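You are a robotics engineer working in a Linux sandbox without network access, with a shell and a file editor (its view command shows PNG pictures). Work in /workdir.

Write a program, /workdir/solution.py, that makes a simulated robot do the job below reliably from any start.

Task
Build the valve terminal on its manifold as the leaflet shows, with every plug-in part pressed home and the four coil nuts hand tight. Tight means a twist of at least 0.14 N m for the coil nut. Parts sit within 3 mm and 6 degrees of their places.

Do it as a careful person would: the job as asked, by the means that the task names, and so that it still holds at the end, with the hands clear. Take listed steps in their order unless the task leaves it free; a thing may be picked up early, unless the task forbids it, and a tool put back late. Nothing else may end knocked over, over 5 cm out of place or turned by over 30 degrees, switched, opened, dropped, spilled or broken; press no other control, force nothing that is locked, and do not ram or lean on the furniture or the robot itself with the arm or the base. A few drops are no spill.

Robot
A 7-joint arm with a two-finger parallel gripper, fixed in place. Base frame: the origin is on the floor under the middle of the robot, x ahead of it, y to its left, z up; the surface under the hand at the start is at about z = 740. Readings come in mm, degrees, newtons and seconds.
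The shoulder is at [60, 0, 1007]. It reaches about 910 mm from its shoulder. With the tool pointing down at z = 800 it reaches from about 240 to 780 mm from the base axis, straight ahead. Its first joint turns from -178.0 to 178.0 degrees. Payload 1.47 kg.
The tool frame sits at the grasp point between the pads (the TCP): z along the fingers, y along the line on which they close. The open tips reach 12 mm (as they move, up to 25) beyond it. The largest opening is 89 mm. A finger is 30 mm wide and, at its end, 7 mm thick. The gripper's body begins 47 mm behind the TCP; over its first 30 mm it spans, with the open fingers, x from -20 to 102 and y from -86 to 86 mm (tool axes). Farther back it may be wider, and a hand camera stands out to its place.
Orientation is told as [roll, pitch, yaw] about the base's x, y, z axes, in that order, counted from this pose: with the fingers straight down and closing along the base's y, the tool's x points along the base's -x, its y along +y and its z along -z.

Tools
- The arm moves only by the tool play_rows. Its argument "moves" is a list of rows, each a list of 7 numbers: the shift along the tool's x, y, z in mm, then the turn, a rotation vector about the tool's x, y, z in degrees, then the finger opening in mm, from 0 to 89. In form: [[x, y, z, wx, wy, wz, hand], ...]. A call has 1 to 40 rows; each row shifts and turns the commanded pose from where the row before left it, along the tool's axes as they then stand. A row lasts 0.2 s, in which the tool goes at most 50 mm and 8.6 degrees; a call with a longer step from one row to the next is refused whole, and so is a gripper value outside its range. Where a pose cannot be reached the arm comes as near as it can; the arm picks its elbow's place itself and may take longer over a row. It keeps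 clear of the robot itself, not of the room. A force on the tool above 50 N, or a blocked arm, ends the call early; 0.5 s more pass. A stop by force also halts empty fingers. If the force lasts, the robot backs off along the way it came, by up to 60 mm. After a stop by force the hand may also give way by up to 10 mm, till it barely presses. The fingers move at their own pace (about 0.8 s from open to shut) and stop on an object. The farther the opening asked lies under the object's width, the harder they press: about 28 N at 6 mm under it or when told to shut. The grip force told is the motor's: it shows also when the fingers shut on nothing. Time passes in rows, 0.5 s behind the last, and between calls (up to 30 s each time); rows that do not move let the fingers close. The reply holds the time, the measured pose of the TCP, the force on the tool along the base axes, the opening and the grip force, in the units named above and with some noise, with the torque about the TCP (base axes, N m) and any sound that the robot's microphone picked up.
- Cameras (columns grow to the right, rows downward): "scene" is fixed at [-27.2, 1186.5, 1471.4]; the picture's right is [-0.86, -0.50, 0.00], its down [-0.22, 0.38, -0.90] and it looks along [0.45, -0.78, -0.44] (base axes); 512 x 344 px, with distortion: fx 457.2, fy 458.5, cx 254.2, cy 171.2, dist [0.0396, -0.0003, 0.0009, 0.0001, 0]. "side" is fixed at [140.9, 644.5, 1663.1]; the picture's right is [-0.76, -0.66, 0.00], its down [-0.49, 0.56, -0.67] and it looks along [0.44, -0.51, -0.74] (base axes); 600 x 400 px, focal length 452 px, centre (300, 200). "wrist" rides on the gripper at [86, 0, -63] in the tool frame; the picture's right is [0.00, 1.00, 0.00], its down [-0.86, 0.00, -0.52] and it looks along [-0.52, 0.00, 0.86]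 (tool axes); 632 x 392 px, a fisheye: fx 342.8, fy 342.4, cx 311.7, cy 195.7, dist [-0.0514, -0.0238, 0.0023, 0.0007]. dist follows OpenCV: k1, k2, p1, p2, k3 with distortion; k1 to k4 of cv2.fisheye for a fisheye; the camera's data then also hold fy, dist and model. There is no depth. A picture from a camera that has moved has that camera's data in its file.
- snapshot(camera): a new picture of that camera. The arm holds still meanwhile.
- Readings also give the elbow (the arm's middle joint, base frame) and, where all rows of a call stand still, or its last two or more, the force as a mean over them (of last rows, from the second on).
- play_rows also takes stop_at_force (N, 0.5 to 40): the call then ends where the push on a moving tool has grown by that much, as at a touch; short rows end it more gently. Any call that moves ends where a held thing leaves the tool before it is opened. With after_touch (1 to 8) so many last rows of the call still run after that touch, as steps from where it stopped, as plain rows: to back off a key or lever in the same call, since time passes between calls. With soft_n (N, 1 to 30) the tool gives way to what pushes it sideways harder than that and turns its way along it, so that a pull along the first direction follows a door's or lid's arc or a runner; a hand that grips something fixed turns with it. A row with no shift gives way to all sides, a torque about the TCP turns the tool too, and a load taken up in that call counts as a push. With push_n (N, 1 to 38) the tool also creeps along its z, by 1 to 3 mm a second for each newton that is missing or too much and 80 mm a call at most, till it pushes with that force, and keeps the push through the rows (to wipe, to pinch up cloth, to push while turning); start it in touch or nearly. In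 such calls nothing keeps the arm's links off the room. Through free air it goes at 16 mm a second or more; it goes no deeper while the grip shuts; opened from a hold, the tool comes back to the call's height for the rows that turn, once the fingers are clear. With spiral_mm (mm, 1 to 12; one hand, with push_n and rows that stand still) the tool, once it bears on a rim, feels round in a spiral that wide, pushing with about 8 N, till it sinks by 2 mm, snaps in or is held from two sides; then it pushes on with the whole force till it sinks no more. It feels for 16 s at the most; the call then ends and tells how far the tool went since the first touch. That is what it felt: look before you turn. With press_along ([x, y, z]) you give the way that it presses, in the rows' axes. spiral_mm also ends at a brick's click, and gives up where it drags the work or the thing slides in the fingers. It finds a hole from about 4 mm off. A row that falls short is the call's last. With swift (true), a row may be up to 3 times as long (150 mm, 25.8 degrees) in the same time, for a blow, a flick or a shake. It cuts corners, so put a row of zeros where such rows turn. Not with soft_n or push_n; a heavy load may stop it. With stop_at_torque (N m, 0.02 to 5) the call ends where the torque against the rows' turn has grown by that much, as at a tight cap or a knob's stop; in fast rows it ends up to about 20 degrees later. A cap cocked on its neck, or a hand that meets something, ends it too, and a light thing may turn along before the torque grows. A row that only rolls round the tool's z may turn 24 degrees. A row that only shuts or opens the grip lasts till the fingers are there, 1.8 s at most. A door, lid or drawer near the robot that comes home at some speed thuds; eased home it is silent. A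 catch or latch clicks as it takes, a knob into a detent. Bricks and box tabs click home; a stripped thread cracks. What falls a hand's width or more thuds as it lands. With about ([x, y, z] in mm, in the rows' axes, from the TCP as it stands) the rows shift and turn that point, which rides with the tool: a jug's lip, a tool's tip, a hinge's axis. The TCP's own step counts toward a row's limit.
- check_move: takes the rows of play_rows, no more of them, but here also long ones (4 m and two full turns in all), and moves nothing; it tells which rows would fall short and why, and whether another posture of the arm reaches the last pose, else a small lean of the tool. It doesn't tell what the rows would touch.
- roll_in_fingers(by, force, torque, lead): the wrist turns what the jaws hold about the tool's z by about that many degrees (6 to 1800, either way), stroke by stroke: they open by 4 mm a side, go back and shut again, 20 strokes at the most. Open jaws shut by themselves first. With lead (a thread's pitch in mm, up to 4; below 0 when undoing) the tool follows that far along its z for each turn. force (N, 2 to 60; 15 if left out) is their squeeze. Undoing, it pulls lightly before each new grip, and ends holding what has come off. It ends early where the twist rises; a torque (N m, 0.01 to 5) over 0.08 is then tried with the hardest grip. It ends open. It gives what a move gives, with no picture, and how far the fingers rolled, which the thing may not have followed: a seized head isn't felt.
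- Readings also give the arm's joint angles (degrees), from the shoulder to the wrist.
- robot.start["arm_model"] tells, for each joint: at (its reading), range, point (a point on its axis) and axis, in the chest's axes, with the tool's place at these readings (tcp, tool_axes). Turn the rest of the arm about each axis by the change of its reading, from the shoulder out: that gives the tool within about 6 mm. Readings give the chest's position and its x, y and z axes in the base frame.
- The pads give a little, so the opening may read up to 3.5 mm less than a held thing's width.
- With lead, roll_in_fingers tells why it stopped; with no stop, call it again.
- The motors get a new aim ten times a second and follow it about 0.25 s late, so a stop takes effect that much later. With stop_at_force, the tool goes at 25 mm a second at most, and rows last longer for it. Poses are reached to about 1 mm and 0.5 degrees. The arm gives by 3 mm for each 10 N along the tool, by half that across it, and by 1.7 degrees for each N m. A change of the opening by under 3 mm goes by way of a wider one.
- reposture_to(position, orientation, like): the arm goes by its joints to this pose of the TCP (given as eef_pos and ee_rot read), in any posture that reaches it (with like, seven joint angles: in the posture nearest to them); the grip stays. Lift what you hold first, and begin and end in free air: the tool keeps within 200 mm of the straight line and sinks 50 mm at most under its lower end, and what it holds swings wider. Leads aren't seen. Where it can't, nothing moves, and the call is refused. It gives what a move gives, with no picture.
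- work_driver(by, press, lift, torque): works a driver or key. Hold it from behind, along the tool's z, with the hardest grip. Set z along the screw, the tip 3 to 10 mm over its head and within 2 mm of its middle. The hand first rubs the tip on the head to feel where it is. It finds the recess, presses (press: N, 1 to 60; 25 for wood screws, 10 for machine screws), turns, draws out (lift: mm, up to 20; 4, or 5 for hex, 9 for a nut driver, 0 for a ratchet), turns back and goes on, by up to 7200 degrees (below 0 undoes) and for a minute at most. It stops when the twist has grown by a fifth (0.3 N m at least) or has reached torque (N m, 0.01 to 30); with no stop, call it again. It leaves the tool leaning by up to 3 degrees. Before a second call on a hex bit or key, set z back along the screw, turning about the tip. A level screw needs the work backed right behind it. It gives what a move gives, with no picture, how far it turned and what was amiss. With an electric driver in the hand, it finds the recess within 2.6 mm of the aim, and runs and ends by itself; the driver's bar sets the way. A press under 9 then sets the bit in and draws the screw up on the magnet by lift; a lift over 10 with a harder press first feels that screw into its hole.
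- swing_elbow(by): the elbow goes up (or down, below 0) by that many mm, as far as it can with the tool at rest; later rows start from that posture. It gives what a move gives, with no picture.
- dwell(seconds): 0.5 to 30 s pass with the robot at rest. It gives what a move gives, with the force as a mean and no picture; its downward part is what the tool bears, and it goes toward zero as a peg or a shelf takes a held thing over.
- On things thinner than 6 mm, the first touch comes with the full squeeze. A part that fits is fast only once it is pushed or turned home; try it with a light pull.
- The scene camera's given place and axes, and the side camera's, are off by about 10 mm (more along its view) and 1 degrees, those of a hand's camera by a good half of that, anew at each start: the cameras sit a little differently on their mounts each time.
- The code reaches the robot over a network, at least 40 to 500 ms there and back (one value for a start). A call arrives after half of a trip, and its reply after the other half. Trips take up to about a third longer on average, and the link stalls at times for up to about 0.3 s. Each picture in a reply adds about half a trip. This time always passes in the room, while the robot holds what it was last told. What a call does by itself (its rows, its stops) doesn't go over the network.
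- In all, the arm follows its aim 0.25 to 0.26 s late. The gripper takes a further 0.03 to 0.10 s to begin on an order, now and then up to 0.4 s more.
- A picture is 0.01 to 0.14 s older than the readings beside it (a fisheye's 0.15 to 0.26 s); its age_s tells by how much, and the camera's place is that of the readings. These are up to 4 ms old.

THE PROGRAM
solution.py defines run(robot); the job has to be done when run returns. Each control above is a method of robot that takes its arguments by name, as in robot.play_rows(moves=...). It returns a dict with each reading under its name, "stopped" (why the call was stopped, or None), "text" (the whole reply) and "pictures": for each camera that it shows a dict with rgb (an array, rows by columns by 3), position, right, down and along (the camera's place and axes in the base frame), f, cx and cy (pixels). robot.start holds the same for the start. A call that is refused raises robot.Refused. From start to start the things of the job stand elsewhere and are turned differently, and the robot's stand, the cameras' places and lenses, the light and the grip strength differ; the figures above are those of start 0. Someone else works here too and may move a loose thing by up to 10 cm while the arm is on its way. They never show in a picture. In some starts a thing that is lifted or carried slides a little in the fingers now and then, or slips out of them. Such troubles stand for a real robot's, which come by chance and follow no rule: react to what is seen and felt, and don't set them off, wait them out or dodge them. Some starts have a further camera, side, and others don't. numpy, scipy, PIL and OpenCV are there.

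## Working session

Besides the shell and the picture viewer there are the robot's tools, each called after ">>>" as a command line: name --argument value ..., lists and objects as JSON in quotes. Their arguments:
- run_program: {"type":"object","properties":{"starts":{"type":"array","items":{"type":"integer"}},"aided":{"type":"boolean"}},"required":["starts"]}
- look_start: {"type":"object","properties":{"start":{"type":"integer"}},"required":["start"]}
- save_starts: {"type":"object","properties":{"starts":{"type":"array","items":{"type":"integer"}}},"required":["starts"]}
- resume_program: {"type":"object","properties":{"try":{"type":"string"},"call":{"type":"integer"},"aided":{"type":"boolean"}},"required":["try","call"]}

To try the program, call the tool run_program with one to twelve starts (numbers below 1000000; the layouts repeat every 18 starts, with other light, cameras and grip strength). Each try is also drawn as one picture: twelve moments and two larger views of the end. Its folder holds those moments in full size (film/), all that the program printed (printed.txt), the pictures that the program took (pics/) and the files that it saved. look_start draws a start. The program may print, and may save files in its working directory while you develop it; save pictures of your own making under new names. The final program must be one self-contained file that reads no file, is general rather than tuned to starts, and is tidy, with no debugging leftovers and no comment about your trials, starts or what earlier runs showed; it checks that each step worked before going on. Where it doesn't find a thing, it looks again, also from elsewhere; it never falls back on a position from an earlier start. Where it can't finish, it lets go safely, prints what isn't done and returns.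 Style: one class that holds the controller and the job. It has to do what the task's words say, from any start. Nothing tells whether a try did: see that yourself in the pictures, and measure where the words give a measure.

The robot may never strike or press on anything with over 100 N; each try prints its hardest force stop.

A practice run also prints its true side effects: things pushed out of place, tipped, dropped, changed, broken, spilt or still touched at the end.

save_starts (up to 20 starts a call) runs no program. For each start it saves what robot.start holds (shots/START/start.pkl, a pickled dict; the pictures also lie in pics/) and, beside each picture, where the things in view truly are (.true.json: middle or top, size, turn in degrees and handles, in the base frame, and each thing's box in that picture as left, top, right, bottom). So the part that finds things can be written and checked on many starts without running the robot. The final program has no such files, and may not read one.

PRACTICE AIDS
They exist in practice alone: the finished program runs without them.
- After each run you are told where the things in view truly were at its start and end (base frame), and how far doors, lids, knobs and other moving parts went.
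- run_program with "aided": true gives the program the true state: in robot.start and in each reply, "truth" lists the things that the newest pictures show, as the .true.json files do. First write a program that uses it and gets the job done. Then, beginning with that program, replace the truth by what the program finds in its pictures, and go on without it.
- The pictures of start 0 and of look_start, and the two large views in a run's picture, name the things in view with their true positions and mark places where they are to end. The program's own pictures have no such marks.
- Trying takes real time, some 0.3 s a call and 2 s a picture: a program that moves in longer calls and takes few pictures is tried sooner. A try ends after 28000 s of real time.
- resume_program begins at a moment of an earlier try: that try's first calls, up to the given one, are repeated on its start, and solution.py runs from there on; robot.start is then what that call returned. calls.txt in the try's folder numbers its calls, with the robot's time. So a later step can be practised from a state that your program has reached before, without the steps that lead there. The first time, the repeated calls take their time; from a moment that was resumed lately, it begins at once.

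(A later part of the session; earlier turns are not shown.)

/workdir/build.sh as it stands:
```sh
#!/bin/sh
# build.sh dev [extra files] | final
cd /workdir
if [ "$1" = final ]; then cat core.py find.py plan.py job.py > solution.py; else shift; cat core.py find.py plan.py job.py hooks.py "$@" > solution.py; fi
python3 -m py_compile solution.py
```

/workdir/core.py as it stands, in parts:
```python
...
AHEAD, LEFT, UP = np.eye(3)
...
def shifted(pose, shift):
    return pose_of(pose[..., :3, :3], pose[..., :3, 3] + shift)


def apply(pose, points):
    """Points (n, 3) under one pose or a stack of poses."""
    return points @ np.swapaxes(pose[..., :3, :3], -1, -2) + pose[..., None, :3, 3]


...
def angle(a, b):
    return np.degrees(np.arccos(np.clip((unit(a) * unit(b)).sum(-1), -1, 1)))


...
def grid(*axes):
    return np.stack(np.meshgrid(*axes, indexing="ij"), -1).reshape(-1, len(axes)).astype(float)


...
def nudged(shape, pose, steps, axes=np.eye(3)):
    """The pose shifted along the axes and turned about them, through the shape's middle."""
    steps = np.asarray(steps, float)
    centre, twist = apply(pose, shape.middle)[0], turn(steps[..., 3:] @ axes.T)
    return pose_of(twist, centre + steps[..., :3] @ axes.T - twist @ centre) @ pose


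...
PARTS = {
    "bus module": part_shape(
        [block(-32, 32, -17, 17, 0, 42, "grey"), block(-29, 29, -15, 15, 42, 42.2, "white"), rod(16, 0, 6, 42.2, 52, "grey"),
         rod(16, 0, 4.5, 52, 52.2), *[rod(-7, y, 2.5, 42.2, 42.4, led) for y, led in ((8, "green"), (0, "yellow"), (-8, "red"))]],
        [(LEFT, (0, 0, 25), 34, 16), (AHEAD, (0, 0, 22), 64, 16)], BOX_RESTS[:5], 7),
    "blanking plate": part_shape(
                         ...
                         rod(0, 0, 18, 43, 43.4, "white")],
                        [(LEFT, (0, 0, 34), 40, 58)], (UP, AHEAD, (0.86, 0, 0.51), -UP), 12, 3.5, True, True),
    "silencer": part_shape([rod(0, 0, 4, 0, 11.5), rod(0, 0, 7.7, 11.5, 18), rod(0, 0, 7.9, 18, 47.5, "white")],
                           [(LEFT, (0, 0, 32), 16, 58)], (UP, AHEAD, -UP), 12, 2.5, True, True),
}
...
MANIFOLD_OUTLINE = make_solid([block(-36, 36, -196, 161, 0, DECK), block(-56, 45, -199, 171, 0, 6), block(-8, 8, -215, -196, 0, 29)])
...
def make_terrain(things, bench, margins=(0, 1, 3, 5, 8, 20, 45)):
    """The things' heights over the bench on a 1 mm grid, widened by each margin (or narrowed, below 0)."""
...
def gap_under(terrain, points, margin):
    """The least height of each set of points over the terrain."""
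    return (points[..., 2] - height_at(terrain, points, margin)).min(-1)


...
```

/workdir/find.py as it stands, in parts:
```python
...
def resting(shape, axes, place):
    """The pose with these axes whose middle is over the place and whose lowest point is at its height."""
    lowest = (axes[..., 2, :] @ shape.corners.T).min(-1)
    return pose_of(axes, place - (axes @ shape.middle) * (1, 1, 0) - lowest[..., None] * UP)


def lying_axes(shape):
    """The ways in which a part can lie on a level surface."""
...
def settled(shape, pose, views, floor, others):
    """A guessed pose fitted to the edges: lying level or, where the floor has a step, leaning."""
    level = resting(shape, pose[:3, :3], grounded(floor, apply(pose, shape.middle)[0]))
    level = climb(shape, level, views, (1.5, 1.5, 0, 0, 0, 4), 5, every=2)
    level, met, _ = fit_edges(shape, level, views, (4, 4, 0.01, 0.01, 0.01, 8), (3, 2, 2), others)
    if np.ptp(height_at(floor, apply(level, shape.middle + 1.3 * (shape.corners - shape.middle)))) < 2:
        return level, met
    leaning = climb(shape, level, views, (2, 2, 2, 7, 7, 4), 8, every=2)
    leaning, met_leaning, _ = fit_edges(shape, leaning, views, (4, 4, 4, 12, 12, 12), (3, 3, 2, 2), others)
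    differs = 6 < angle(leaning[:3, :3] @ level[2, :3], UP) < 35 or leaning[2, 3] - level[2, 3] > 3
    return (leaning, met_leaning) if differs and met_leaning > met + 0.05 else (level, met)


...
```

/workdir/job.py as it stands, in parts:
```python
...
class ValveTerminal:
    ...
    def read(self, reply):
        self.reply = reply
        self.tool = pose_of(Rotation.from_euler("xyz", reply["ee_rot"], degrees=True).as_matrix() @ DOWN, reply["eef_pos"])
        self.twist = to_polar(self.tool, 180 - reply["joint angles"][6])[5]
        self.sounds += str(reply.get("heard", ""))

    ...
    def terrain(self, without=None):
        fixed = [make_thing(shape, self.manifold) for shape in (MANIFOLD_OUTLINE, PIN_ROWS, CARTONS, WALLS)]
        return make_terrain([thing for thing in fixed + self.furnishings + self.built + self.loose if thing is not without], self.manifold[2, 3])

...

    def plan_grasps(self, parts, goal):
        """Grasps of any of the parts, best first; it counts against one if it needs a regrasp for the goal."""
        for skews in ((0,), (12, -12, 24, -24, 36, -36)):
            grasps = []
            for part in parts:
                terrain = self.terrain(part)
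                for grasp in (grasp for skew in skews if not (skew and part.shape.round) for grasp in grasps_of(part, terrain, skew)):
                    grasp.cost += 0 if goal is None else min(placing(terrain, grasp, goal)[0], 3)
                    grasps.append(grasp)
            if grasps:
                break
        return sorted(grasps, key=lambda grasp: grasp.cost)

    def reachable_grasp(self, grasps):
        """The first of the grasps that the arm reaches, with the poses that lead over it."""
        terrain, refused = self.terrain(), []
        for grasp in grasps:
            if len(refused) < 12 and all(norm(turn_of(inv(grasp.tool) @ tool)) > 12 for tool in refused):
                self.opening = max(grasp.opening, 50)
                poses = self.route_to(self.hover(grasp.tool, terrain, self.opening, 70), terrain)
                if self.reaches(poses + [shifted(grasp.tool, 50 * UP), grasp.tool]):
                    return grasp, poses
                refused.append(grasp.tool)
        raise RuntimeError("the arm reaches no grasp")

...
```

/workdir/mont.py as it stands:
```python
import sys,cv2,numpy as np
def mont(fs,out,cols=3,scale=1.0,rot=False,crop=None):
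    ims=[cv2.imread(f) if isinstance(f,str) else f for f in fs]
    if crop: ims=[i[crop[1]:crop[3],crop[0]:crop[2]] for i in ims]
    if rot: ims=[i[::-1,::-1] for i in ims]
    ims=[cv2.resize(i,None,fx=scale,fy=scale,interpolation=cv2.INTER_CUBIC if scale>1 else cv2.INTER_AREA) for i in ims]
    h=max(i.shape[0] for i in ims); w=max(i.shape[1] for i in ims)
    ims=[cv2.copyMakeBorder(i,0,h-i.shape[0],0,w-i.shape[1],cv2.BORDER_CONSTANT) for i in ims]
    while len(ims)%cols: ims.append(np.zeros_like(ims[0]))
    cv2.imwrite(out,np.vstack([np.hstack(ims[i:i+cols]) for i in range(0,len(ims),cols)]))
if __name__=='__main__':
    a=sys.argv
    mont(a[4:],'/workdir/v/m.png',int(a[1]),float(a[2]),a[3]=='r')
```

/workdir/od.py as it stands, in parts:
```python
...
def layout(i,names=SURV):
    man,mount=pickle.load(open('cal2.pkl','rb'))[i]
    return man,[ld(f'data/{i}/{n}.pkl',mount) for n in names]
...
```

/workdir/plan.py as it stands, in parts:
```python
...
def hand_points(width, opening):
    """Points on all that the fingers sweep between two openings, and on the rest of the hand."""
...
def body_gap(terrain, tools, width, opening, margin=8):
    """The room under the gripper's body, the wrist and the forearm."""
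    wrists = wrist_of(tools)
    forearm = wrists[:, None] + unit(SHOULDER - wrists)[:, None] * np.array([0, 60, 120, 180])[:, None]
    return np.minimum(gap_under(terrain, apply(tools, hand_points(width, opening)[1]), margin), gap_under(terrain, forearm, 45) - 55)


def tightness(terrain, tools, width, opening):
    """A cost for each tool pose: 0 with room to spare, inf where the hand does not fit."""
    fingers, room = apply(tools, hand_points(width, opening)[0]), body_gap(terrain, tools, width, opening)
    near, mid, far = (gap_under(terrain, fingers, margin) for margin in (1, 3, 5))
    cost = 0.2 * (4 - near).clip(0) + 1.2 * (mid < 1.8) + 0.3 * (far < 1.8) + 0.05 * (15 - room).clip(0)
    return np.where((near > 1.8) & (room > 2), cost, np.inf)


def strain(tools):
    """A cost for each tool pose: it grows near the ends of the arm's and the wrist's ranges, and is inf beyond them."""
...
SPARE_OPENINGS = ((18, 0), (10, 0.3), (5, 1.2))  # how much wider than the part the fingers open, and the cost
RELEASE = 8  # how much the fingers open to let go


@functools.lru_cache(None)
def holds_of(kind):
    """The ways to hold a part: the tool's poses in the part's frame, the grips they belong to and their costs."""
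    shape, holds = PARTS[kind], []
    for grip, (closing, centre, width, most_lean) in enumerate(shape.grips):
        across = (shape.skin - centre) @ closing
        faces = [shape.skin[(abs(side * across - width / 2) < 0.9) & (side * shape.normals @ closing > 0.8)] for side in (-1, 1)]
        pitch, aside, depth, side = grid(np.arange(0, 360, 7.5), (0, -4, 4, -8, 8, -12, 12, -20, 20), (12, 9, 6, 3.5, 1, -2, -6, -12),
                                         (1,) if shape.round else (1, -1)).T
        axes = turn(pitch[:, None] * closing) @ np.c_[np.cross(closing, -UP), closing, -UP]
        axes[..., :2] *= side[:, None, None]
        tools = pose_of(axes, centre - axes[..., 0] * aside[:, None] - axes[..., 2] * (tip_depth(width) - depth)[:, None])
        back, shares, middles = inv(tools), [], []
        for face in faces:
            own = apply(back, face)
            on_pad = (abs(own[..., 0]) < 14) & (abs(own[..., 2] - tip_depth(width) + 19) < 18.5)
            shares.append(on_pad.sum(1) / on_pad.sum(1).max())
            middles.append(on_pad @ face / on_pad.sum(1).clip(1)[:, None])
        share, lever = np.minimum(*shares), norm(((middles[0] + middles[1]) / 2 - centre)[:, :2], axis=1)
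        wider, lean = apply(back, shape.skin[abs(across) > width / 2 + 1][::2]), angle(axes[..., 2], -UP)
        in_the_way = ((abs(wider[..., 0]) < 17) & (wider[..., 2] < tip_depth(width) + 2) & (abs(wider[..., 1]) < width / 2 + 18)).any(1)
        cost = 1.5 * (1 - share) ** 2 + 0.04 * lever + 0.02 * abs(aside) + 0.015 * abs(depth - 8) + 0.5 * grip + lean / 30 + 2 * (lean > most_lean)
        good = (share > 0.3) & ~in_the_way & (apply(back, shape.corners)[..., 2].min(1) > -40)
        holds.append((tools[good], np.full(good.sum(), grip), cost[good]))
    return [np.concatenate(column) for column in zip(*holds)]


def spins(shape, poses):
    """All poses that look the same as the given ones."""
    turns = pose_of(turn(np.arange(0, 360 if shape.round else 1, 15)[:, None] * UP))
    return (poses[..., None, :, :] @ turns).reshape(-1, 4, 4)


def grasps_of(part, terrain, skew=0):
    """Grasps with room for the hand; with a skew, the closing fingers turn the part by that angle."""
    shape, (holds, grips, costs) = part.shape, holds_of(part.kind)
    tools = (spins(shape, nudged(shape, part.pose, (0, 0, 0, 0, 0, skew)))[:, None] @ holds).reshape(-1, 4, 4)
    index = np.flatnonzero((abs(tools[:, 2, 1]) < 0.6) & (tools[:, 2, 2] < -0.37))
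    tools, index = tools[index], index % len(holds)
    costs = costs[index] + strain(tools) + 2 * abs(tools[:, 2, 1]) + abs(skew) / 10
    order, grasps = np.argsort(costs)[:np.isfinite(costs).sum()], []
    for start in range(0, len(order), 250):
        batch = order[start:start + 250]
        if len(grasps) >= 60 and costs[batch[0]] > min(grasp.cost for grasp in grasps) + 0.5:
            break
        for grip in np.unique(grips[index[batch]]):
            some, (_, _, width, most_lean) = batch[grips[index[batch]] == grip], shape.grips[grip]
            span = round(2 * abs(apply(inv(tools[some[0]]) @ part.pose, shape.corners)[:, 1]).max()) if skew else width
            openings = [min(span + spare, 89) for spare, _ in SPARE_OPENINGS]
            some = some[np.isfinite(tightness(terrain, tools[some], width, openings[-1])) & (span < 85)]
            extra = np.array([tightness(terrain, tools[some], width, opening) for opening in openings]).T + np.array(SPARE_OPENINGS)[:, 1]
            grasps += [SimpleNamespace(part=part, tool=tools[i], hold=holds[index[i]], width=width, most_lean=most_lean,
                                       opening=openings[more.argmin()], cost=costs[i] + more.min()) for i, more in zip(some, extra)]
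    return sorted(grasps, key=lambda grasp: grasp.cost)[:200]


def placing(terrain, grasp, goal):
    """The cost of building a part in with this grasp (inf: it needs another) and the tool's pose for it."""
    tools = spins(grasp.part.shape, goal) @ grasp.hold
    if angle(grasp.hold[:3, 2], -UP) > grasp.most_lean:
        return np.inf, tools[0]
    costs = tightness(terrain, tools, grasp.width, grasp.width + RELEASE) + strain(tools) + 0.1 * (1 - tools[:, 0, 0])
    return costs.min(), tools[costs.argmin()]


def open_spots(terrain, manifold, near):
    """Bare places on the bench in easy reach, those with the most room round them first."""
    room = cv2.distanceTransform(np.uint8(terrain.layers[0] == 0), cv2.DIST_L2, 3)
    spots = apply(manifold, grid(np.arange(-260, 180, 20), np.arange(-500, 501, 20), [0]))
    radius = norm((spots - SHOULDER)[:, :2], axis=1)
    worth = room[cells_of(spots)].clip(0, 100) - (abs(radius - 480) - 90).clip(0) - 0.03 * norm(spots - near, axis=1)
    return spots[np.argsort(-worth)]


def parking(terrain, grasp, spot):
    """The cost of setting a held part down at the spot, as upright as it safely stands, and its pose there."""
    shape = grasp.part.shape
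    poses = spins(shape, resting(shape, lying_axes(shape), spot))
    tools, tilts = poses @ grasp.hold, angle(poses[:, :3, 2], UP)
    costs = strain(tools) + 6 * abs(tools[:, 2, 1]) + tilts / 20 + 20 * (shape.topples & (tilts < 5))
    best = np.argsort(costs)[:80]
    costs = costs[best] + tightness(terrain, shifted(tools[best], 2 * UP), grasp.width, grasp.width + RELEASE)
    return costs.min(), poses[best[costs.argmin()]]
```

```bash
cd /workdir && export OMP_NUM_THREADS=1 && python3 - <<'E'
s=open('find.py').read()
s=s.replace("differs = 6 < angle(leaning[:3, :3] @ level[2, :3], UP) < 35 or leaning[2, 3] - level[2, 3] > 3","differs = 4 < angle(leaning[:3, :3] @ level[2, :3], UP) < 35 or leaning[2, 3] - level[2, 3] > 2")
open('find.py','w').write(s)
s=open('plan.py').read()
s=s.replace("+ lean / 30 + 2 * (lean > most_lean)","+ lean / 30 + REGRASP * (lean > most_lean)")
s=s.replace("RELEASE = 8  # how much the fingers open to let go\n","RELEASE = 8  # how much the fingers open to let go\nREGRASP = 3.5  # the cost of having to set a part down and take it anew\n")
a=s.index('def grasps_of'); b=s.index('def open_spots')
s=s[:a]+'''def placing(terrain, grasp, goal):
    """The cost of building a part in with this grasp (inf: it needs another) and the tool's pose for it."""
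    tools = spins(grasp.part.shape, goal) @ grasp.hold
    if angle(grasp.hold[:3, 2], -UP) > grasp.most_lean:
        return np.inf, tools[0]
    costs = tightness(terrain, tools, grasp.width, grasp.width + RELEASE) + strain(tools) + 0.1 * (1 - tools[:, 0, 0])
    return costs.min(), tools[costs.argmin()]


def grasps_of(part, terrain, goal, skew=0):
    """Grasps with room for the hand; with a skew, the closing fingers turn the part by that angle."""
    shape, (holds, grips, costs) = part.shape, holds_of(part.kind)
    tools = (spins(shape, nudged(shape, part.pose, (0, 0, 0, 0, 0, skew)))[:, None] @ holds).reshape(-1, 4, 4)
    index = np.flatnonzero((abs(tools[:, 2, 1]) < 0.6) & (tools[:, 2, 2] < -0.37))
    tools, index = tools[index], index % len(holds)
    costs = costs[index] + strain(tools) + 3 * abs(tools[:, 2, 1]) + abs(skew) / 10
    order, grasps, at_goal = np.argsort(costs)[:np.isfinite(costs).sum()], [], {}
    for start in range(0, len(order), 150):
        batch = order[start:start + 150]
        if len(grasps) >= 60 and costs[batch[0]] > min(grasp.cost for grasp in grasps):
            break
        for grip in np.unique(grips[index[batch]]):
            some, (_, _, width, most_lean) = batch[grips[index[batch]] == grip], shape.grips[grip]
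            span = round(2 * abs(apply(inv(tools[some[0]]) @ part.pose, shape.corners)[:, 1]).max()) if skew else width
            openings = [min(span + spare, 89) for spare, _ in SPARE_OPENINGS]
            some = some[np.isfinite(tightness(terrain, tools[some], width, openings[-1])) & (span < 85)]
            extra = np.array([tightness(terrain, tools[some], width, opening) for opening in openings]).T + np.array(SPARE_OPENINGS)[:, 1]
            for i, more in zip(some, extra):
                grasp = SimpleNamespace(part=part, tool=tools[i], hold=holds[index[i]], width=width, most_lean=most_lean,
                                        opening=openings[more.argmin()], cost=costs[i] + more.min())
                if goal is not None and index[i] not in at_goal and angle(grasp.hold[:3, 2], -UP) <= most_lean:
                    at_goal[index[i]] = min(placing(terrain, grasp, goal)[0], REGRASP)
                grasp.cost += at_goal.get(index[i], 0)
                grasps.append(grasp)
    return grasps


'''+s[b:]
open('plan.py','w').write(s)
s=open('job.py').read()
a=s.index('    def plan_grasps'); b=s.index('    def reachable_grasp')
s=s[:a]+'''    def plan_grasps(self, parts, goal):
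        """Grasps of any of the parts, best first; skewed ones only where no straight one fits."""
        terrains = [(part, self.terrain(part)) for part in parts]
        grasps = [grasp for part, terrain in terrains for grasp in grasps_of(part, terrain, goal)]
        if len(grasps) < 20 and not parts[0].shape.round:
            grasps += [grasp for part, terrain in terrains for skew in (12, -12, 24, -24, 36, -36) for grasp in grasps_of(part, terrain, goal, skew)]
        return sorted(grasps, key=lambda grasp: grasp.cost)

'''+s[b:]
open('job.py','w').write(s)
E
cat > t18.py <<'E'
from od import *
T=make_thing
man,_=layout(1,[]); ter=make_terrain([T(MANIFOLD_OUTLINE,man)],740)
sh=PARTS['silencer']; p=T(sh,resting(sh,lying_axes(sh)[3],np.array([450,300,740.])),'silencer')
H,G,C=holds_of('silencer'); tools=p.pose@H; lean=angle(H[:,:3,2],-UP); ok=(lean<58)&(tools[:,2,2]<-.37)
gap=gap_under(ter,apply(tools,hand_points(16,26)[0]),1); room=body_gap(ter,tools,16,26)
for l in np.unique(lean[ok].round()): m=ok&(lean.round()==l); k=np.flatnonzero(m)[gap[m].argmax()]; print(l,m.sum(),gap[k],room[k],C[k])
print(p.pose)
sh=PARTS['gauge']; p=T(sh,resting(sh,lying_axes(sh)[-1],np.array([450,300,740.])),'gauge')
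g=min(grasps_of(p,ter,None),key=lambda g:g.cost); print(g.hold,g.cost)
poses = spins(sh, resting(sh, lying_axes(sh), np.array([450,300,740.]))); tools, tilts = poses @ g.hold, angle(poses[:, :3, 2], UP)
costs = strain(tools) + 6 * abs(tools[:, 2, 1]) + tilts / 20
for k in np.argsort(costs)[:80:10]: print(costs[k],tilts[k],angle(tools[k,:3,2],-UP),gap_under(ter,apply(tools[k],hand_points(40,48)[0]),1),body_gap(ter,tools[k][None],40,48))
E
python3 t18.py
```

```text
23.0 38 2.965250512370858 -49.8771916532387 1.7489681266585304
30.0 37 1.4708118776159154 -37.89708481612797 1.9216374954640254
38.0 35 0.3488513205365962 -24.87090435106495 2.0387300621118065
45.0 35 0.6083685016484424 -10.031729213028484 2.334859827556559
53.0 32 1.446585375327345 5.568200562469201 2.7274728442538136
[[  0.    -0.64  -0.77 468.19]
 [ -0.     0.77  -0.64 315.27]
 [  1.     0.     0.   748.03]
 [  0.     0.     0.     1.  ]]
[[ 0.61  0.    0.79 -6.84]
 [ 0.    1.    0.    0.  ]
 [-0.79  0.    0.61 13.63]
 [ 0.    0.    0.    1.  ]] 9.37967732671016
4.964882033060213 89.99999999991002 37.500000000276685 -4.356950348569285 [-32.05]
5.298376617813462 89.99999999991002 37.5000000002767 -1.283272624996016 [-32.05]
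6.581182933670333 89.99999999991002 39.97537038367139 -8.713756795599807 [-17.35]
6.691131879440807 89.99999999991002 39.97537038367139 -8.713756795599807 [-3.91]
7.00774099014368 89.99999999991002 39.9754070080644 -8.713806676718605 [-3.91]
7.222367618207145 89.99999999991002 39.9754070080644 -8.713806676718605 [-17.35]
8.22232975661771 89.99999999991002 46.60187367097138 -14.193441346557393 [-42.15]
8.571763855337117 89.99999999991002 46.60187367097138 -14.193441346557393 [-8.15]
```

```bash
cd /workdir && export OMP_NUM_THREADS=1 && python3 - <<'E'
s=open('plan.py').read()
s=s.replace("grid(np.arange(0, 360, 7.5), (0, -4, 4, -8, 8, -12, 12, -20, 20), (12, 9, 6, 3.5, 1, -2, -6, -12),\n                                         (1,) if shape.round else (1, -1)).T",
"grid(np.arange(0, 360, 7.5), (0, -3, 3, -6, 6, -9, 9, -12, 12, -20, 20), (12, 9, 6, 3.5, 1.5, 0, -2, -4, -7, -12),\n                                         (1,) if shape.round else (1, -1)).T")
s=s.replace("good = (share > 0.3)","good = (share > 0.25)")
s=s.replace("return np.where((near > 1.8) & (room > 2), cost, np.inf)","return np.where((near > 1.2) & (room > 2), cost, np.inf)")
s=s.replace("cost = 0.2 * (4 - near).clip(0) + 1.2 * (mid < 1.8) + 0.3 * (far < 1.8)","cost = 0.2 * (4 - near).clip(0) + 1.2 * (mid < 1.2) + 0.3 * (far < 1.2)")
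s=s.replace("""    costs = costs[best] + tightness(terrain, shifted(tools[best], 2 * UP), grasp.width, grasp.width + RELEASE)
""","""    costs = costs[best] + np.min([tightness(terrain, shifted(tools[best], drop * UP), grasp.width, grasp.width + RELEASE) + drop / 2
                                  for drop in (1, 4, 8)], 0)
""")
open('plan.py','w').write(s)
s=open('core.py').read()
s=s.replace("40, 58)]","40, 62)]").replace("16, 58)]","16, 62)]")
open('core.py','w').write(s)
E
(python3 t17.py 0 1 5 7 9 > a.txt 2>&1 &  python3 t17.py 11 12 14 17 > b.txt 2>&1; wait); cat a.txt; tail -n +2 b.txt; ./build.sh dev
```

```text
holds 1.198228120803833 {'bus module': [9776, 8412], 'blanking plate': [7660, 5810], 'blue valve': [8380, 5496, 1014], 'green valve': [8380, 5496, 1014], 'yellow valve': [8380, 5496, 1014], 'red valve': [8380, 5496, 1014], 'coil': [6228, 5834], 'nut': [2683], 'gauge': [2599], 'silencer': [3117]}
0 9 red va c6.2 l30 t30 w64/82 P0.8/0 c0.8 l0 t0 w64/82; coil c6.1 l30 t30 w37/55 P0.8/0 c1.0 l0 t0 w24/42; coil c7.9 l53 t53 w24/42 P1.4/0 c0.6 l0 t0 w24/42; gauge c7.3 l97 t13 w40/58 P4.2/59 c1.5 l15 t44 w40/58
1 8 yellow c7.4 l38 t38 w9/27 P1.0/0 c0.4 l0 t0 w22/40; silenc c6.1 l30 t60 w16/34
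5 14 yellow c7.6 l53 t53 w22/40 P1.4/0 c0.4 l0 t0 w22/40; coil c9.2 l38 t38 w24/55 P1.3/0 c0.6 l0 t0 w24/42; nut NONE
7 9 green  c4.9 l15 t15 w22/40 P0.6/0 c0.8 l0 t0 w64/82; yellow c5.9 l23 t23 w64/82 P0.7/0 c0.4 l0 t0 w22/40; nut c2.5 l0 t0 w22/27
9 9 green  c10.7 l53 t53 w64/85 P1.4/0 c0.8 l0 t0 w64/82; yellow c7.8 l53 t53 w22/40 P1.4/0 c0.6 l0 t0 w22/40; coil c5.8 l38 t38 w24/42 P1.0/0 c0.6 l0 t0 w24/42
11 8 coil c6.7 l38 t38 w37/55 P1.0/0 c0.6 l0 t0 w24/42; gauge c4.6 l60 t31 w40/50
12 10 red va c2.0 l0 t7 w22/32; nut c5.1 l15 t15 w22/40 P0.6/0 c0.3 l0 t0 w22/40; nut c5.7 l30 t30 w22/40 P0.8/0 c0.3 l0 t0 w22/40; silenc c7.3 l97 t7 w16/34 P5.0/90 c4.4 l38 t53 w16/34; gauge c9.4 l127 t52 w40/58 P7.7/90 c3.2 l45 t45 w40/58
14 8 blanki c3.3 l15 t15 w22/40; blue v c3.4 l0 t0 w22/40; coil c5.7 l30 t30 w24/42 P0.8/0 c1.2 l0 t0 w24/42; nut c5.8 l30 t30 w22/40 P0.8/0 c0.3 l0 t0 w22/40
17 9 bus mo c8.7 l38 t38 w64/82 P1.0/0 c0.2 l0 t0 w34/52; yellow c5.5 l23 t23 w22/40 P0.7/0 c0.6 l0 t0 w22/40; coil c6.0 l30 t30 w37/55 P0.8/0 c1.0 l0 t0 w24/42
```

>>> run_program --starts '[10,0,12]' --aided true

```text
start 10: the program ran to its end; ended at 2165 s after 1251 calls; force stops 1, the hardest at 52 N; side effects: vt nut is still touched; vt nut is still touched; picture: runs/014_start10/film.png
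truly, at the start (base frame, mm): solenoid coil middle [580.0, -365.0, 753.0], turned 164.0 degrees; solenoid coil middle [638.0, -364.0, 753.0], turned -176.0 degrees; solenoid coil middle [414.0, -168.0, 753.0], turned -36.0 degrees; solenoid coil middle [528.0, -256.0, 757.0], turned -113.0 degrees; air valve middle [686.0, 226.0, 768.0], turned 6.0 degrees; coil nut middle [704.0, 84.0, 746.0], turned 151.0 degrees; air valve middle [647.0, 353.0, 768.0], turned 67.0 degrees; coil nut middle [492.0, -398.0, 746.0], turned -158.0 degrees; air valve middle [512.0, 579.0, 772.0], turned 13.0 degrees; coil nut middle [370.0, 74.0, 746.0], turned 156.0 degrees; air valve middle [710.0, 439.0, 768.0], turned -86.0 degrees; coil nut middle [643.0, 144.0, 746.0], turned -48.0 degrees; blanking plate middle [606.0, 286.0, 753.0], turned 91.0 degrees; bus module middle [370.0, 307.0, 766.0], turned 120.0 degrees; silencer middle [302.0, 69.0, 764.0], turned 53.0 degrees; silencer middle [678.0, 41.0, 764.0], turned 140.0 degrees
truly, at the end (base frame, mm): solenoid coil middle [553.0, 138.0, 809.0], turned -90.0 degrees; solenoid coil middle [553.0, 91.0, 809.0], turned -90.0 degrees; solenoid coil middle [553.0, 229.0, 809.0], turned -90.0 degrees; solenoid coil middle [554.0, 275.0, 809.0], turned -93.0 degrees; air valve middle [534.0, 276.0, 802.0], turned -91.0 degrees; coil nut middle [543.0, 267.0, 939.0], turned -20.0 degrees; air valve middle [534.0, 230.0, 802.0], turned -90.0 degrees; coil nut middle [545.0, 253.0, 785.0], turned -146.0 degrees; air valve middle [534.0, 138.0, 802.0], turned -90.0 degrees; coil nut middle [544.0, 268.0, 951.0], turned 130.0 degrees; air valve middle [534.0, 92.0, 802.0], turned -90.0 degrees; coil nut middle [549.0, 276.0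, 828.0], turned -63.0 degrees; blanking plate middle [534.0, 184.0, 784.0], turned -90.0 degrees; bus module middle [534.0, 325.0, 800.0], turned -90.0 degrees; silencer middle [302.0, 69.0, 764.0], turned 53.0 degrees; silencer middle [678.0, 41.0, 764.0], turned 140.0 degrees
coil: the fingers did not close on it
coil: the fingers did not close on it
nut: the nut does not get tight
nut: the nut does not get tight
nut: the nut does not get tight
nut: it did not catch the thread
nut: it did not catch the thread
nut: it is not where it was
nut: it did not catch the thread
nut: it did not catch the thread
Stopped, as the nut could not be built in. Not done: nut, nut, nut, nut, silencer, silencer, gauge.
time 2165 cpu 56 MB 359 pics 107

start 0: the program ran to its end; ended at 940 s after 584 calls; force stops 0; side effects: none; picture: runs/014_start0/film.png
truly, at the start (base frame, mm): solenoid coil middle [682.0, -116.0, 753.0], turned 56.0 degrees; solenoid coil middle [690.0, -33.0, 753.0], turned -153.0 degrees; solenoid coil middle [832.0, -390.0, 753.0], turned 35.0 degrees; solenoid coil middle [835.0, -301.0, 753.0], turned -18.0 degrees; air valve middle [700.0, 132.0, 768.0], turned 35.0 degrees; coil nut middle [752.0, -84.0, 746.0], turned 15.0 degrees; air valve middle [670.0, 287.0, 772.0], turned 161.0 degrees; coil nut middle [683.0, 62.0, 746.0], turned 144.0 degrees; air valve middle [364.0, 317.0, 768.0], turned 44.0 degrees; coil nut middle [627.0, -278.0, 750.0], turned -140.0 degrees; air valve middle [689.0, 527.0, 768.0], turned 50.0 degrees; coil nut middle [448.0, -45.0, 746.0], turned 13.0 degrees; blanking plate middle [478.0, 27.0, 750.0], turned 90.0 degrees; bus module middle [658.0, 211.0, 769.0], turned 117.0 degrees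; silencer middle [533.0, -101.0, 770.0], turned -104.0 degrees; silencer middle [469.0, -265.0, 764.0], turned 42.0 degrees
truly, at the end (base frame, mm): solenoid coil middle [682.0, -116.0, 753.0], turned 56.0 degrees; solenoid coil middle [690.0, -33.0, 753.0], turned -153.0 degrees; solenoid coil middle [832.0, -390.0, 753.0], turned 35.0 degrees; solenoid coil middle [835.0, -301.0, 753.0], turned -18.0 degrees; air valve middle [584.0, 126.0, 802.0], turned -90.0 degrees; coil nut middle [752.0, -84.0, 746.0], turned 15.0 degrees; air valve middle [584.0, 80.0, 802.0], turned -90.0 degrees; coil nut middle [683.0, 62.0, 746.0], turned 144.0 degrees; air valve middle [584.0, -12.0, 802.0], turned -90.0 degrees; coil nut middle [627.0, -278.0, 750.0], turned -140.0 degrees; air valve middle [364.0, 473.0, 751.0], turned -93.0 degrees; coil nut middle [448.0, -45.0, 746.0], turned 13.0 degrees; blanking plate middle [584.0, 34.0, 784.0], turned -90.0 degrees; bus module middle [584.0, 175.0, 800.0], turned -90.0 degrees; silencer middle [533.0, -101.0, 770.0], turned -104.0 degrees; silencer middle [469.0, -265.0, 764.0], turned 42.0 degrees
red valve: it slipped out of the fingers
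red valve: it slipped out of the fingers
red valve: it is not where it was
Stopped, as the red valve could not be built in. Not done: red valve, coil, coil, coil, coil, nut, nut, nut, nut, silencer, silencer, gauge.
time 940 cpu 54 MB 359 pics 117

start 12: the program ran to its end; ended at 1997 s after 1174 calls; force stops 1, the hardest at 52 N; side effects: vt nut is still touched; picture: runs/014_start12/film.png
truly, at the start (base frame, mm): solenoid coil middle [603.0, -110.0, 753.0], turned -81.0 degrees; solenoid coil middle [378.0, -373.0, 753.0], turned -23.0 degrees; solenoid coil middle [633.0, -171.0, 753.0], turned -112.0 degrees; solenoid coil middle [511.0, -276.0, 757.0], turned -174.0 degrees; air valve middle [583.0, 294.0, 772.0], turned -119.0 degrees; coil nut middle [632.0, -37.0, 746.0], turned 132.0 degrees; air valve middle [647.0, 485.0, 768.0], turned -134.0 degrees; coil nut middle [388.0, -441.0, 746.0], turned 112.0 degrees; air valve middle [678.0, 34.0, 768.0], turned 126.0 degrees; coil nut middle [760.0, -309.0, 746.0], turned -79.0 degrees; air valve middle [459.0, -12.0, 771.0], turned -43.0 degrees; coil nut middle [731.0, -451.0, 746.0], turned -22.0 degrees; blanking plate middle [401.0, 150.0, 750.0], turned 111.0 degrees; bus module middle [695.0, 119.0, 766.0], turned 97.0 degrees; silencer middle [717.0, -114.0, 764.0], turned 47.0 degrees; silencer middle [539.0, -521.0, 748.0], turned 177.0 degrees
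truly, at the end (base frame, mm): solenoid coil middle [554.0, -62.0, 809.0], turned -90.0 degrees; solenoid coil middle [553.0, -108.0, 809.0], turned -91.0 degrees; solenoid coil middle [553.0, 75.0, 809.0], turned -91.0 degrees; solenoid coil middle [553.0, 30.0, 809.0], turned -90.0 degrees; air valve middle [534.0, 76.0, 802.0], turned -89.0 degrees; coil nut middle [549.0, 76.0, 828.0], turned 24.0 degrees; air valve middle [534.0, 30.0, 802.0], turned -90.0 degrees; coil nut middle [547.0, 79.0, 840.0], turned 100.0 degrees; air valve middle [534.0, -62.0, 802.0], turned -90.0 degrees; coil nut middle [547.0, 77.0, 951.0], turned -162.0 degrees; air valve middle [534.0, -108.0, 802.0], turned -90.0 degrees; coil nut middle [731.0, -451.0, 746.0], turned -22.0 degrees; blanking plate middle [534.0, -16.0, 784.0], turned -90.0 degrees; bus module middle [534.0, 125.0, 800.0], turned -90.0 degrees; silencer middle [717.0, -114.0, 764.0], turned 47.0 degrees; silencer middle [539.0, -521.0, 748.0], turned 177.0 degrees
green valve: it slipped out of the fingers
nut: the nut does not get tight
nut: it did not catch the thread
nut: it did not catch the thread
nut: it did not catch the thread
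nut: it did not catch the thread
nut: it does not sit in its place
nut: it slipped out of the fingers
nut: it slipped out of the fingers
nut: it did not catch the thread
Stopped, as the nut could not be built in. Not done: nut, nut, nut, nut, silencer, silencer, gauge.
time 1997 cpu 76 MB 398 pics 150
```

```bash
cd /workdir
n=$(grep -n "build_in nut" runs/014_start10/log.txt | head -1 | cut -d: -f1); sed -n "$n,+75p" runs/014_start10/log.txt | cut -c1-230
```

```text
 424    696  > build_in nut ========
 424    696   > plan_grasps 
 424    696   < plan_grasps 487 cpu 0.7
 424    696   > pick 
 424    696    > reachable_grasp 
 425    696    < reachable_grasp nut [109. -40.   6.] cost 0.3 lean 0 tilt 0 twist 170 w 22/40 hold [ 0.   0.  29.4] cpu 0.1
 426    701    . {'moves': 9} [642.9, 144.7, 840.3] [0.1, -0.1, -176.2] F [-0.16, 0.08, -0.34] Tz -0.01 w 49.6 0.1  
 426    701    > confirm nut [109. -40.   6.]
 427    701     picture 66
 427    701    < confirm True met 0.85 rate 43 moved [ 0.6 -0.3  0. ] ERR [ 0.9 -0.7  0.3] yaw 0.0 tilt 0/0 cpu 0.3
 428    703    . {'moves': 2} [643.3, 144.2, 840.3] [0.1, -0.1, -176.2] F [0.6, -0.6, 0.1] Tz -0.01 w 39.6 0.1  
 429    704    . {'moves': 2} [643.7, 143.3, 840.3] [0.1, -0.1, -176.1] F [0.2, 0.5, -0.7] Tz 0.01 w 39.6 0.0  
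 430    708    . {'moves': 4, 'stop_at_force': 6} [643.3, 144.3, 770.4] [0.1, -0.2, -176.2] F [0.5, -0.4, -0.6] Tz 0.03 w 39.6 0.1  
 431    709    . {'moves': 2} [643.3, 144.3, 770.6] [0.1, -0.1, -176.2] F [-0.1, 0.14, 0.21] Tz 0.02 w 21.5 21.7  
 432    711    . {'moves': 4} [644.2, 143.9, 785.4] [0.1, -0.1, -176.2] F [0.7, -0.4, -0.4] Tz -0.01 w 21.5 21.7  
 432    711   > bring_over 
 434    718    . {'moves': 33} [550.9, 277.0, 905.8] [0.0, 0.1, 15.0] F [-0.05, -0.15, -0.22] Tz -0.02 w 21.5 21.6  
 434    718    > look_in_hand 
 435    718     picture 67
 435    718    < look_in_hand True met 0.53 moved [-0.1  0.   0.1] pitch 0.3 new ERR [-0.6 -0.1  0.4] yaw 0.0 tilt 1/0 old ERR [-0.7 -0.2  0.5] yaw 0.0 tilt 0/0 cpu 0.1
 436    720    . {'moves': 2} [550.9, 277.0, 905.8] [0.0, 0.1, 15.0] F [0.0, -0.6, -0.7] Tz 0.03 w 21.5 21.7  
 437    722    . {'moves': 2, 'stop_at_force': 3} [549.0, 277.9, 867.3] [0.1, -0.3, 15.0] F [-0.2, -0.5, 0.7] Tz 0.01 w 21.5 21.8  
 438    723    . {'moves': 2} [549.5, 275.4, 862.7] [0.1, -0.3, 15.0] F [0.5, 0.3, 0.0] Tz 0.01 w 21.5 21.6  
 439    724    . {'moves': 2} [549.3, 275.6, 862.7] [-0.3, -0.5, 15.0] F [0.4, 1.2, -0.8] Tz 0.03 w 21.5 22.4  
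 439    724   > start_nut 
 440    726    . {'moves': 6, 'push_n': 3} [549.0, 276.0, 860.2] [-0.3, -0.5, 15.0] F [-0.95, -0.3, 1.71] Tz -0.03 w 21.5 22.3  
 441    735    . {'moves': 40, 'push_n': 3, 'stop_at_torque': 0.1} [549.1, 276.0, 858.5] [0.0, -0.4, 55.2] F [1.9, 1.7, 2.9] Tz 0.02 w 21.2 22.0  
 442    736    . {'moves': 1, 'push_n': 3, 'stop_at_torque': 0.1} [549.1, 276.0, 858.5] [0.0, -0.4, 55.2] F [1.9, 2.7, 1.9] Tz 0.02 w 21.2 21.8  
 442    736   > tighten 
 443    737    . {'moves': 2} [549.4, 276.1, 857.5] [0.0, -0.4, 55.2] F [0.39, 0.25, 0.55] Tz 0.0 w 33.7 0.1  
 444    738    . {'moves': 2} [548.2, 275.5, 861.7] [0.0, -0.5, 55.2] F [-0.3, 0.1, -0.5] Tz 0.03 w 33.7 0.1  
 445    742    . {'moves': 16} [548.8, 275.3, 861.9] [0.1, -0.2, 14.6] F [-0.25, 0.37, -0.11] Tz 0.02 w 33.7 0.0  
 446    743    . {'moves': 2} [548.4, 275.0, 851.7] [0.1, -0.2, 14.6] F [0.3, -0.1, -0.4] Tz -0.01 w 33.7 0.0  
 447    744    . {'moves': 2} [549.3, 276.0, 853.1] [-0.1, 0.2, 14.1] F [0.5, 0.5, -0.2] Tz 0.04 w 33.7 0.1  
 448    745    . {'moves': 2} [549.4, 275.9, 853.1] [-0.1, 0.2, 14.1] F [0.01, -0.28, 0.09] Tz 0.0 w 22.3 8.5  
 449    750    . {'moves': 17, 'push_n': 3, 'stop_at_torque': 0.07} [549.1, 275.9, 851.5] [-0.2, 0.2, 44.1] F [-0.66, -1.06, 2.27] Tz -0.07 w 22.3 8.5  
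 450    751    . {'moves': 2} [548.8, 276.1, 849.5] [-0.2, 0.2, 44.1] F [-0.2, -0.17, 0.45] Tz -0.02 w 34.5 0.1  
 451    752    . {'moves': 2} [548.9, 275.9, 854.7] [-0.2, 0.1, 44.1] F [0.5, -0.1, -0.8] Tz -0.02 w 34.5 0.1  
 452    756    . {'moves': 17} [548.7, 276.3, 854.2] [-0.3, 0.3, 14.5] F [0.22, -0.06, -0.09] Tz 0.01 w 34.5 0.1  
 453    757    . {'moves': 2} [549.4, 275.8, 853.4] [-0.3, 0.3, 14.4] F [-0.2, 0.3, -0.1] Tz 0.0 w 34.5 0.0  
 454    759    . {'moves': 2} [549.1, 275.9, 853.5] [-0.1, -0.2, 14.4] F [-0.15, 0.28, 0.16] Tz -0.02 w 22.3 8.4  
 455    763    . {'moves': 17, 'push_n': 3, 'stop_at_torque': 0.07} [549.2, 275.6, 851.8] [0.2, -0.1, 44.1] F [-1.48, 0.15, 3.27] Tz 0.03 w 22.3 8.3  
 456    765    . {'moves': 2} [549.2, 275.6, 851.8] [0.2, -0.1, 44.0] F [0.13, 0.21, -0.03] Tz 0.01 w 34.4 0.1  
 457    766    . {'moves': 2} [549.2, 275.7, 854.4] [0.2, -0.1, 44.6] F [0.0, 0.4, 0.2] Tz 0.0 w 34.4 0.1  
 458    770    . {'moves': 17} [549.3, 275.0, 854.9] [0.0, 0.0, 14.3] F [0.23, 0.09, -0.15] Tz -0.01 w 34.4 0.1  
 459    771    . {'moves': 2} [549.7, 275.4, 851.2] [0.0, 0.0, 14.2] F [-0.1, -0.1, -0.1] Tz 0.0 w 34.4 0.0  
 460    772    . {'moves': 2} [549.3, 276.1, 852.8] [0.0, 0.0, 14.8] F [0.5, 0.0, -0.1] Tz 0.03 w 34.4 0.1  
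 461    773    . {'moves': 2} [548.6, 275.5, 852.9] [0.0, 0.0, 14.2] F [-0.2, 0.1, -0.1] Tz 0.01 w 34.4 0.0  
 462    774    . {'moves': 2} [548.6, 275.5, 852.8] [0.0, 0.0, 14.2] F [-0.4, 0.2, -0.6] Tz 0.02 w 34.4 0.1  
 463    776    . {'moves': 2} [549.2, 275.8, 852.5] [0.0, 0.0, 14.7] F [-0.6, 0.2, 0.2] Tz 0.01 w 34.4 0.1  
 464    777    . {'moves': 2} [549.2, 275.7, 852.7] [0.0, 0.0, 14.7] F [0.12, -0.04, -0.15] Tz 0.0 w 22.1 9.0  
 465    782    . {'moves': 17, 'push_n': 3, 'stop_at_torque': 0.07} [549.4, 275.8, 850.4] [-0.2, 0.0, 44.5] F [-0.99, -0.38, 2.76] Tz -0.05 w 22.1 8.2  {'heard': 'pop'}
 466    783    . {'moves': 2} [549.5, 275.7, 849.7] [-0.2, 0.0, 44.6] F [-0.33, -0.12, 0.58] Tz -0.07 w 34.3 0.1  
 467    784    . {'moves': 2} [549.7, 276.1, 853.6] [-0.2, 0.0, 44.6] F [-0.6, 1.1, 0.2] Tz -0.01 w 34.3 0.0  
 468    788    . {'moves': 17} [549.3, 276.0, 853.3] [-0.1, 0.1, 14.6] F [-0.11, 0.0, 0.06] Tz -0.01 w 34.3 0.1  
 469    790    . {'moves': 2} [550.0, 275.1, 851.3] [-0.1, 0.1, 14.5] F [0.1, -0.5, 0.9] Tz -0.01 w 34.3 0.0  
 470    791    . {'moves': 2} [548.9, 276.8, 854.0] [-0.1, 0.1, 14.6] F [-0.8, 0.0, -0.3] Tz -0.03 w 34.3 0.0  
 471    792    . {'moves': 2} [548.8, 275.0, 853.0] [0.6, -0.2, 14.5] F [0.2, -0.5, -0.5] Tz 0.02 w 34.3 0.0  
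 472    793    . {'moves': 2} [549.4, 276.2, 853.3] [-0.1, 0.1, 14.5] F [-0.4, 0.2, -0.4] Tz -0.01 w 34.3 0.0  
 473    794    . {'moves': 2} [548.6, 275.2, 852.5] [-0.1, 0.1, 14.5] F [-0.1, 0.3, -1.1] Tz -0.01 w 34.3 0.3  
 474    796    . {'moves': 2} [548.6, 275.4, 852.6] [-0.1, 0.1, 14.2] F [-0.08, 0.22, -0.22] Tz -0.01 w 22.1 9.1  
 475    800    . {'moves': 17, 'push_n': 3, 'stop_at_torque': 0.07} [548.7, 275.1, 850.7] [0.0, -0.1, 44.0] F [-0.01, 0.53, 2.65] Tz 0.0 w 22.1 8.2  {'heard': 'snap'}
 476    802    . {'moves': 2} [548.8, 275.2, 849.3] [0.0, 0.2, 44.3] F [0.32, 0.29, 0.54] Tz -0.01 w 33.8 0.0  
 477    803    . {'moves': 2} [548.9, 275.4, 853.8] [0.0, 0.1, 44.4] F [0.7, -0.7, -0.4] Tz -0.02 w 33.8 0.0  
 478    807    . {'moves': 17} [548.4, 275.6, 853.8] [-0.2, -0.1, 14.3] F [-0.02, 0.01, 0.2] Tz 0.03 w 33.8 0.1  
 479    808    . {'moves': 2} [549.0, 276.0, 853.7] [-0.2, -0.1, 14.3] F [0.4, -0.3, -0.5] Tz 0.01 w 33.8 0.1  
 480    809    . {'moves': 2} [549.1, 275.5, 853.7] [-0.2, -0.1, 14.3] F [0.17, -0.68, -0.11] Tz 0.01 w 22.1 9.0  
 481    814    . {'moves': 17, 'push_n': 3, 'stop_at_torque': 0.07} [549.0, 275.6, 851.7] [-0.2, 0.1, 44.2] F [0.08, -0.86, 2.85] Tz 0.02 w 22.1 8.0  
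 482    815    . {'moves': 2} [549.1, 275.5, 850.7] [-0.3, 0.1, 44.2] F [-0.03, -0.21, 0.83] Tz 0.02 w 33.7 0.0  
 483    816    . {'moves': 2} [548.6, 275.4, 854.4] [-0.3, 0.0, 44.2] F [0.5, 0.3, 1.2] Tz 0.02 w 33.7 0.0  
 484    820    . {'moves': 17} [549.0, 275.4, 854.7] [-0.1, -0.2, 14.6] F [0.0, 0.19, -0.05] Tz 0.0 w 33.7 0.1  
 485    822    . {'moves': 2} [548.7, 276.4, 850.8] [-0.1, -0.2, 14.5] F [0.5, 0.2, 0.5] Tz 0.0 w 33.7 0.1  
 486    823    . {'moves': 2} [549.5, 276.1, 853.2] [0.1, 0.0, 14.2] F [-0.7, -0.8, 0.3] Tz 0.02 w 33.7 0.1  
 487    824    . {'moves': 2} [548.9, 275.3, 853.4] [0.1, -0.1, 14.2] F [0.0, -0.2, 0.3] Tz 0.02 w 33.7 0.1  
 488    825    . {'moves': 2} [548.4, 276.3, 852.1] [-0.1, 0.4, 14.7] F [-0.6, 0.0, 0.5] Tz 0.03 w 33.7 0.1  
 489    826    . {'moves': 2} [549.7, 274.4, 853.2] [0.1, -0.1, 14.2] F [-0.8, -0.4, -0.1] Tz -0.01 w 33.7 0.0  
```

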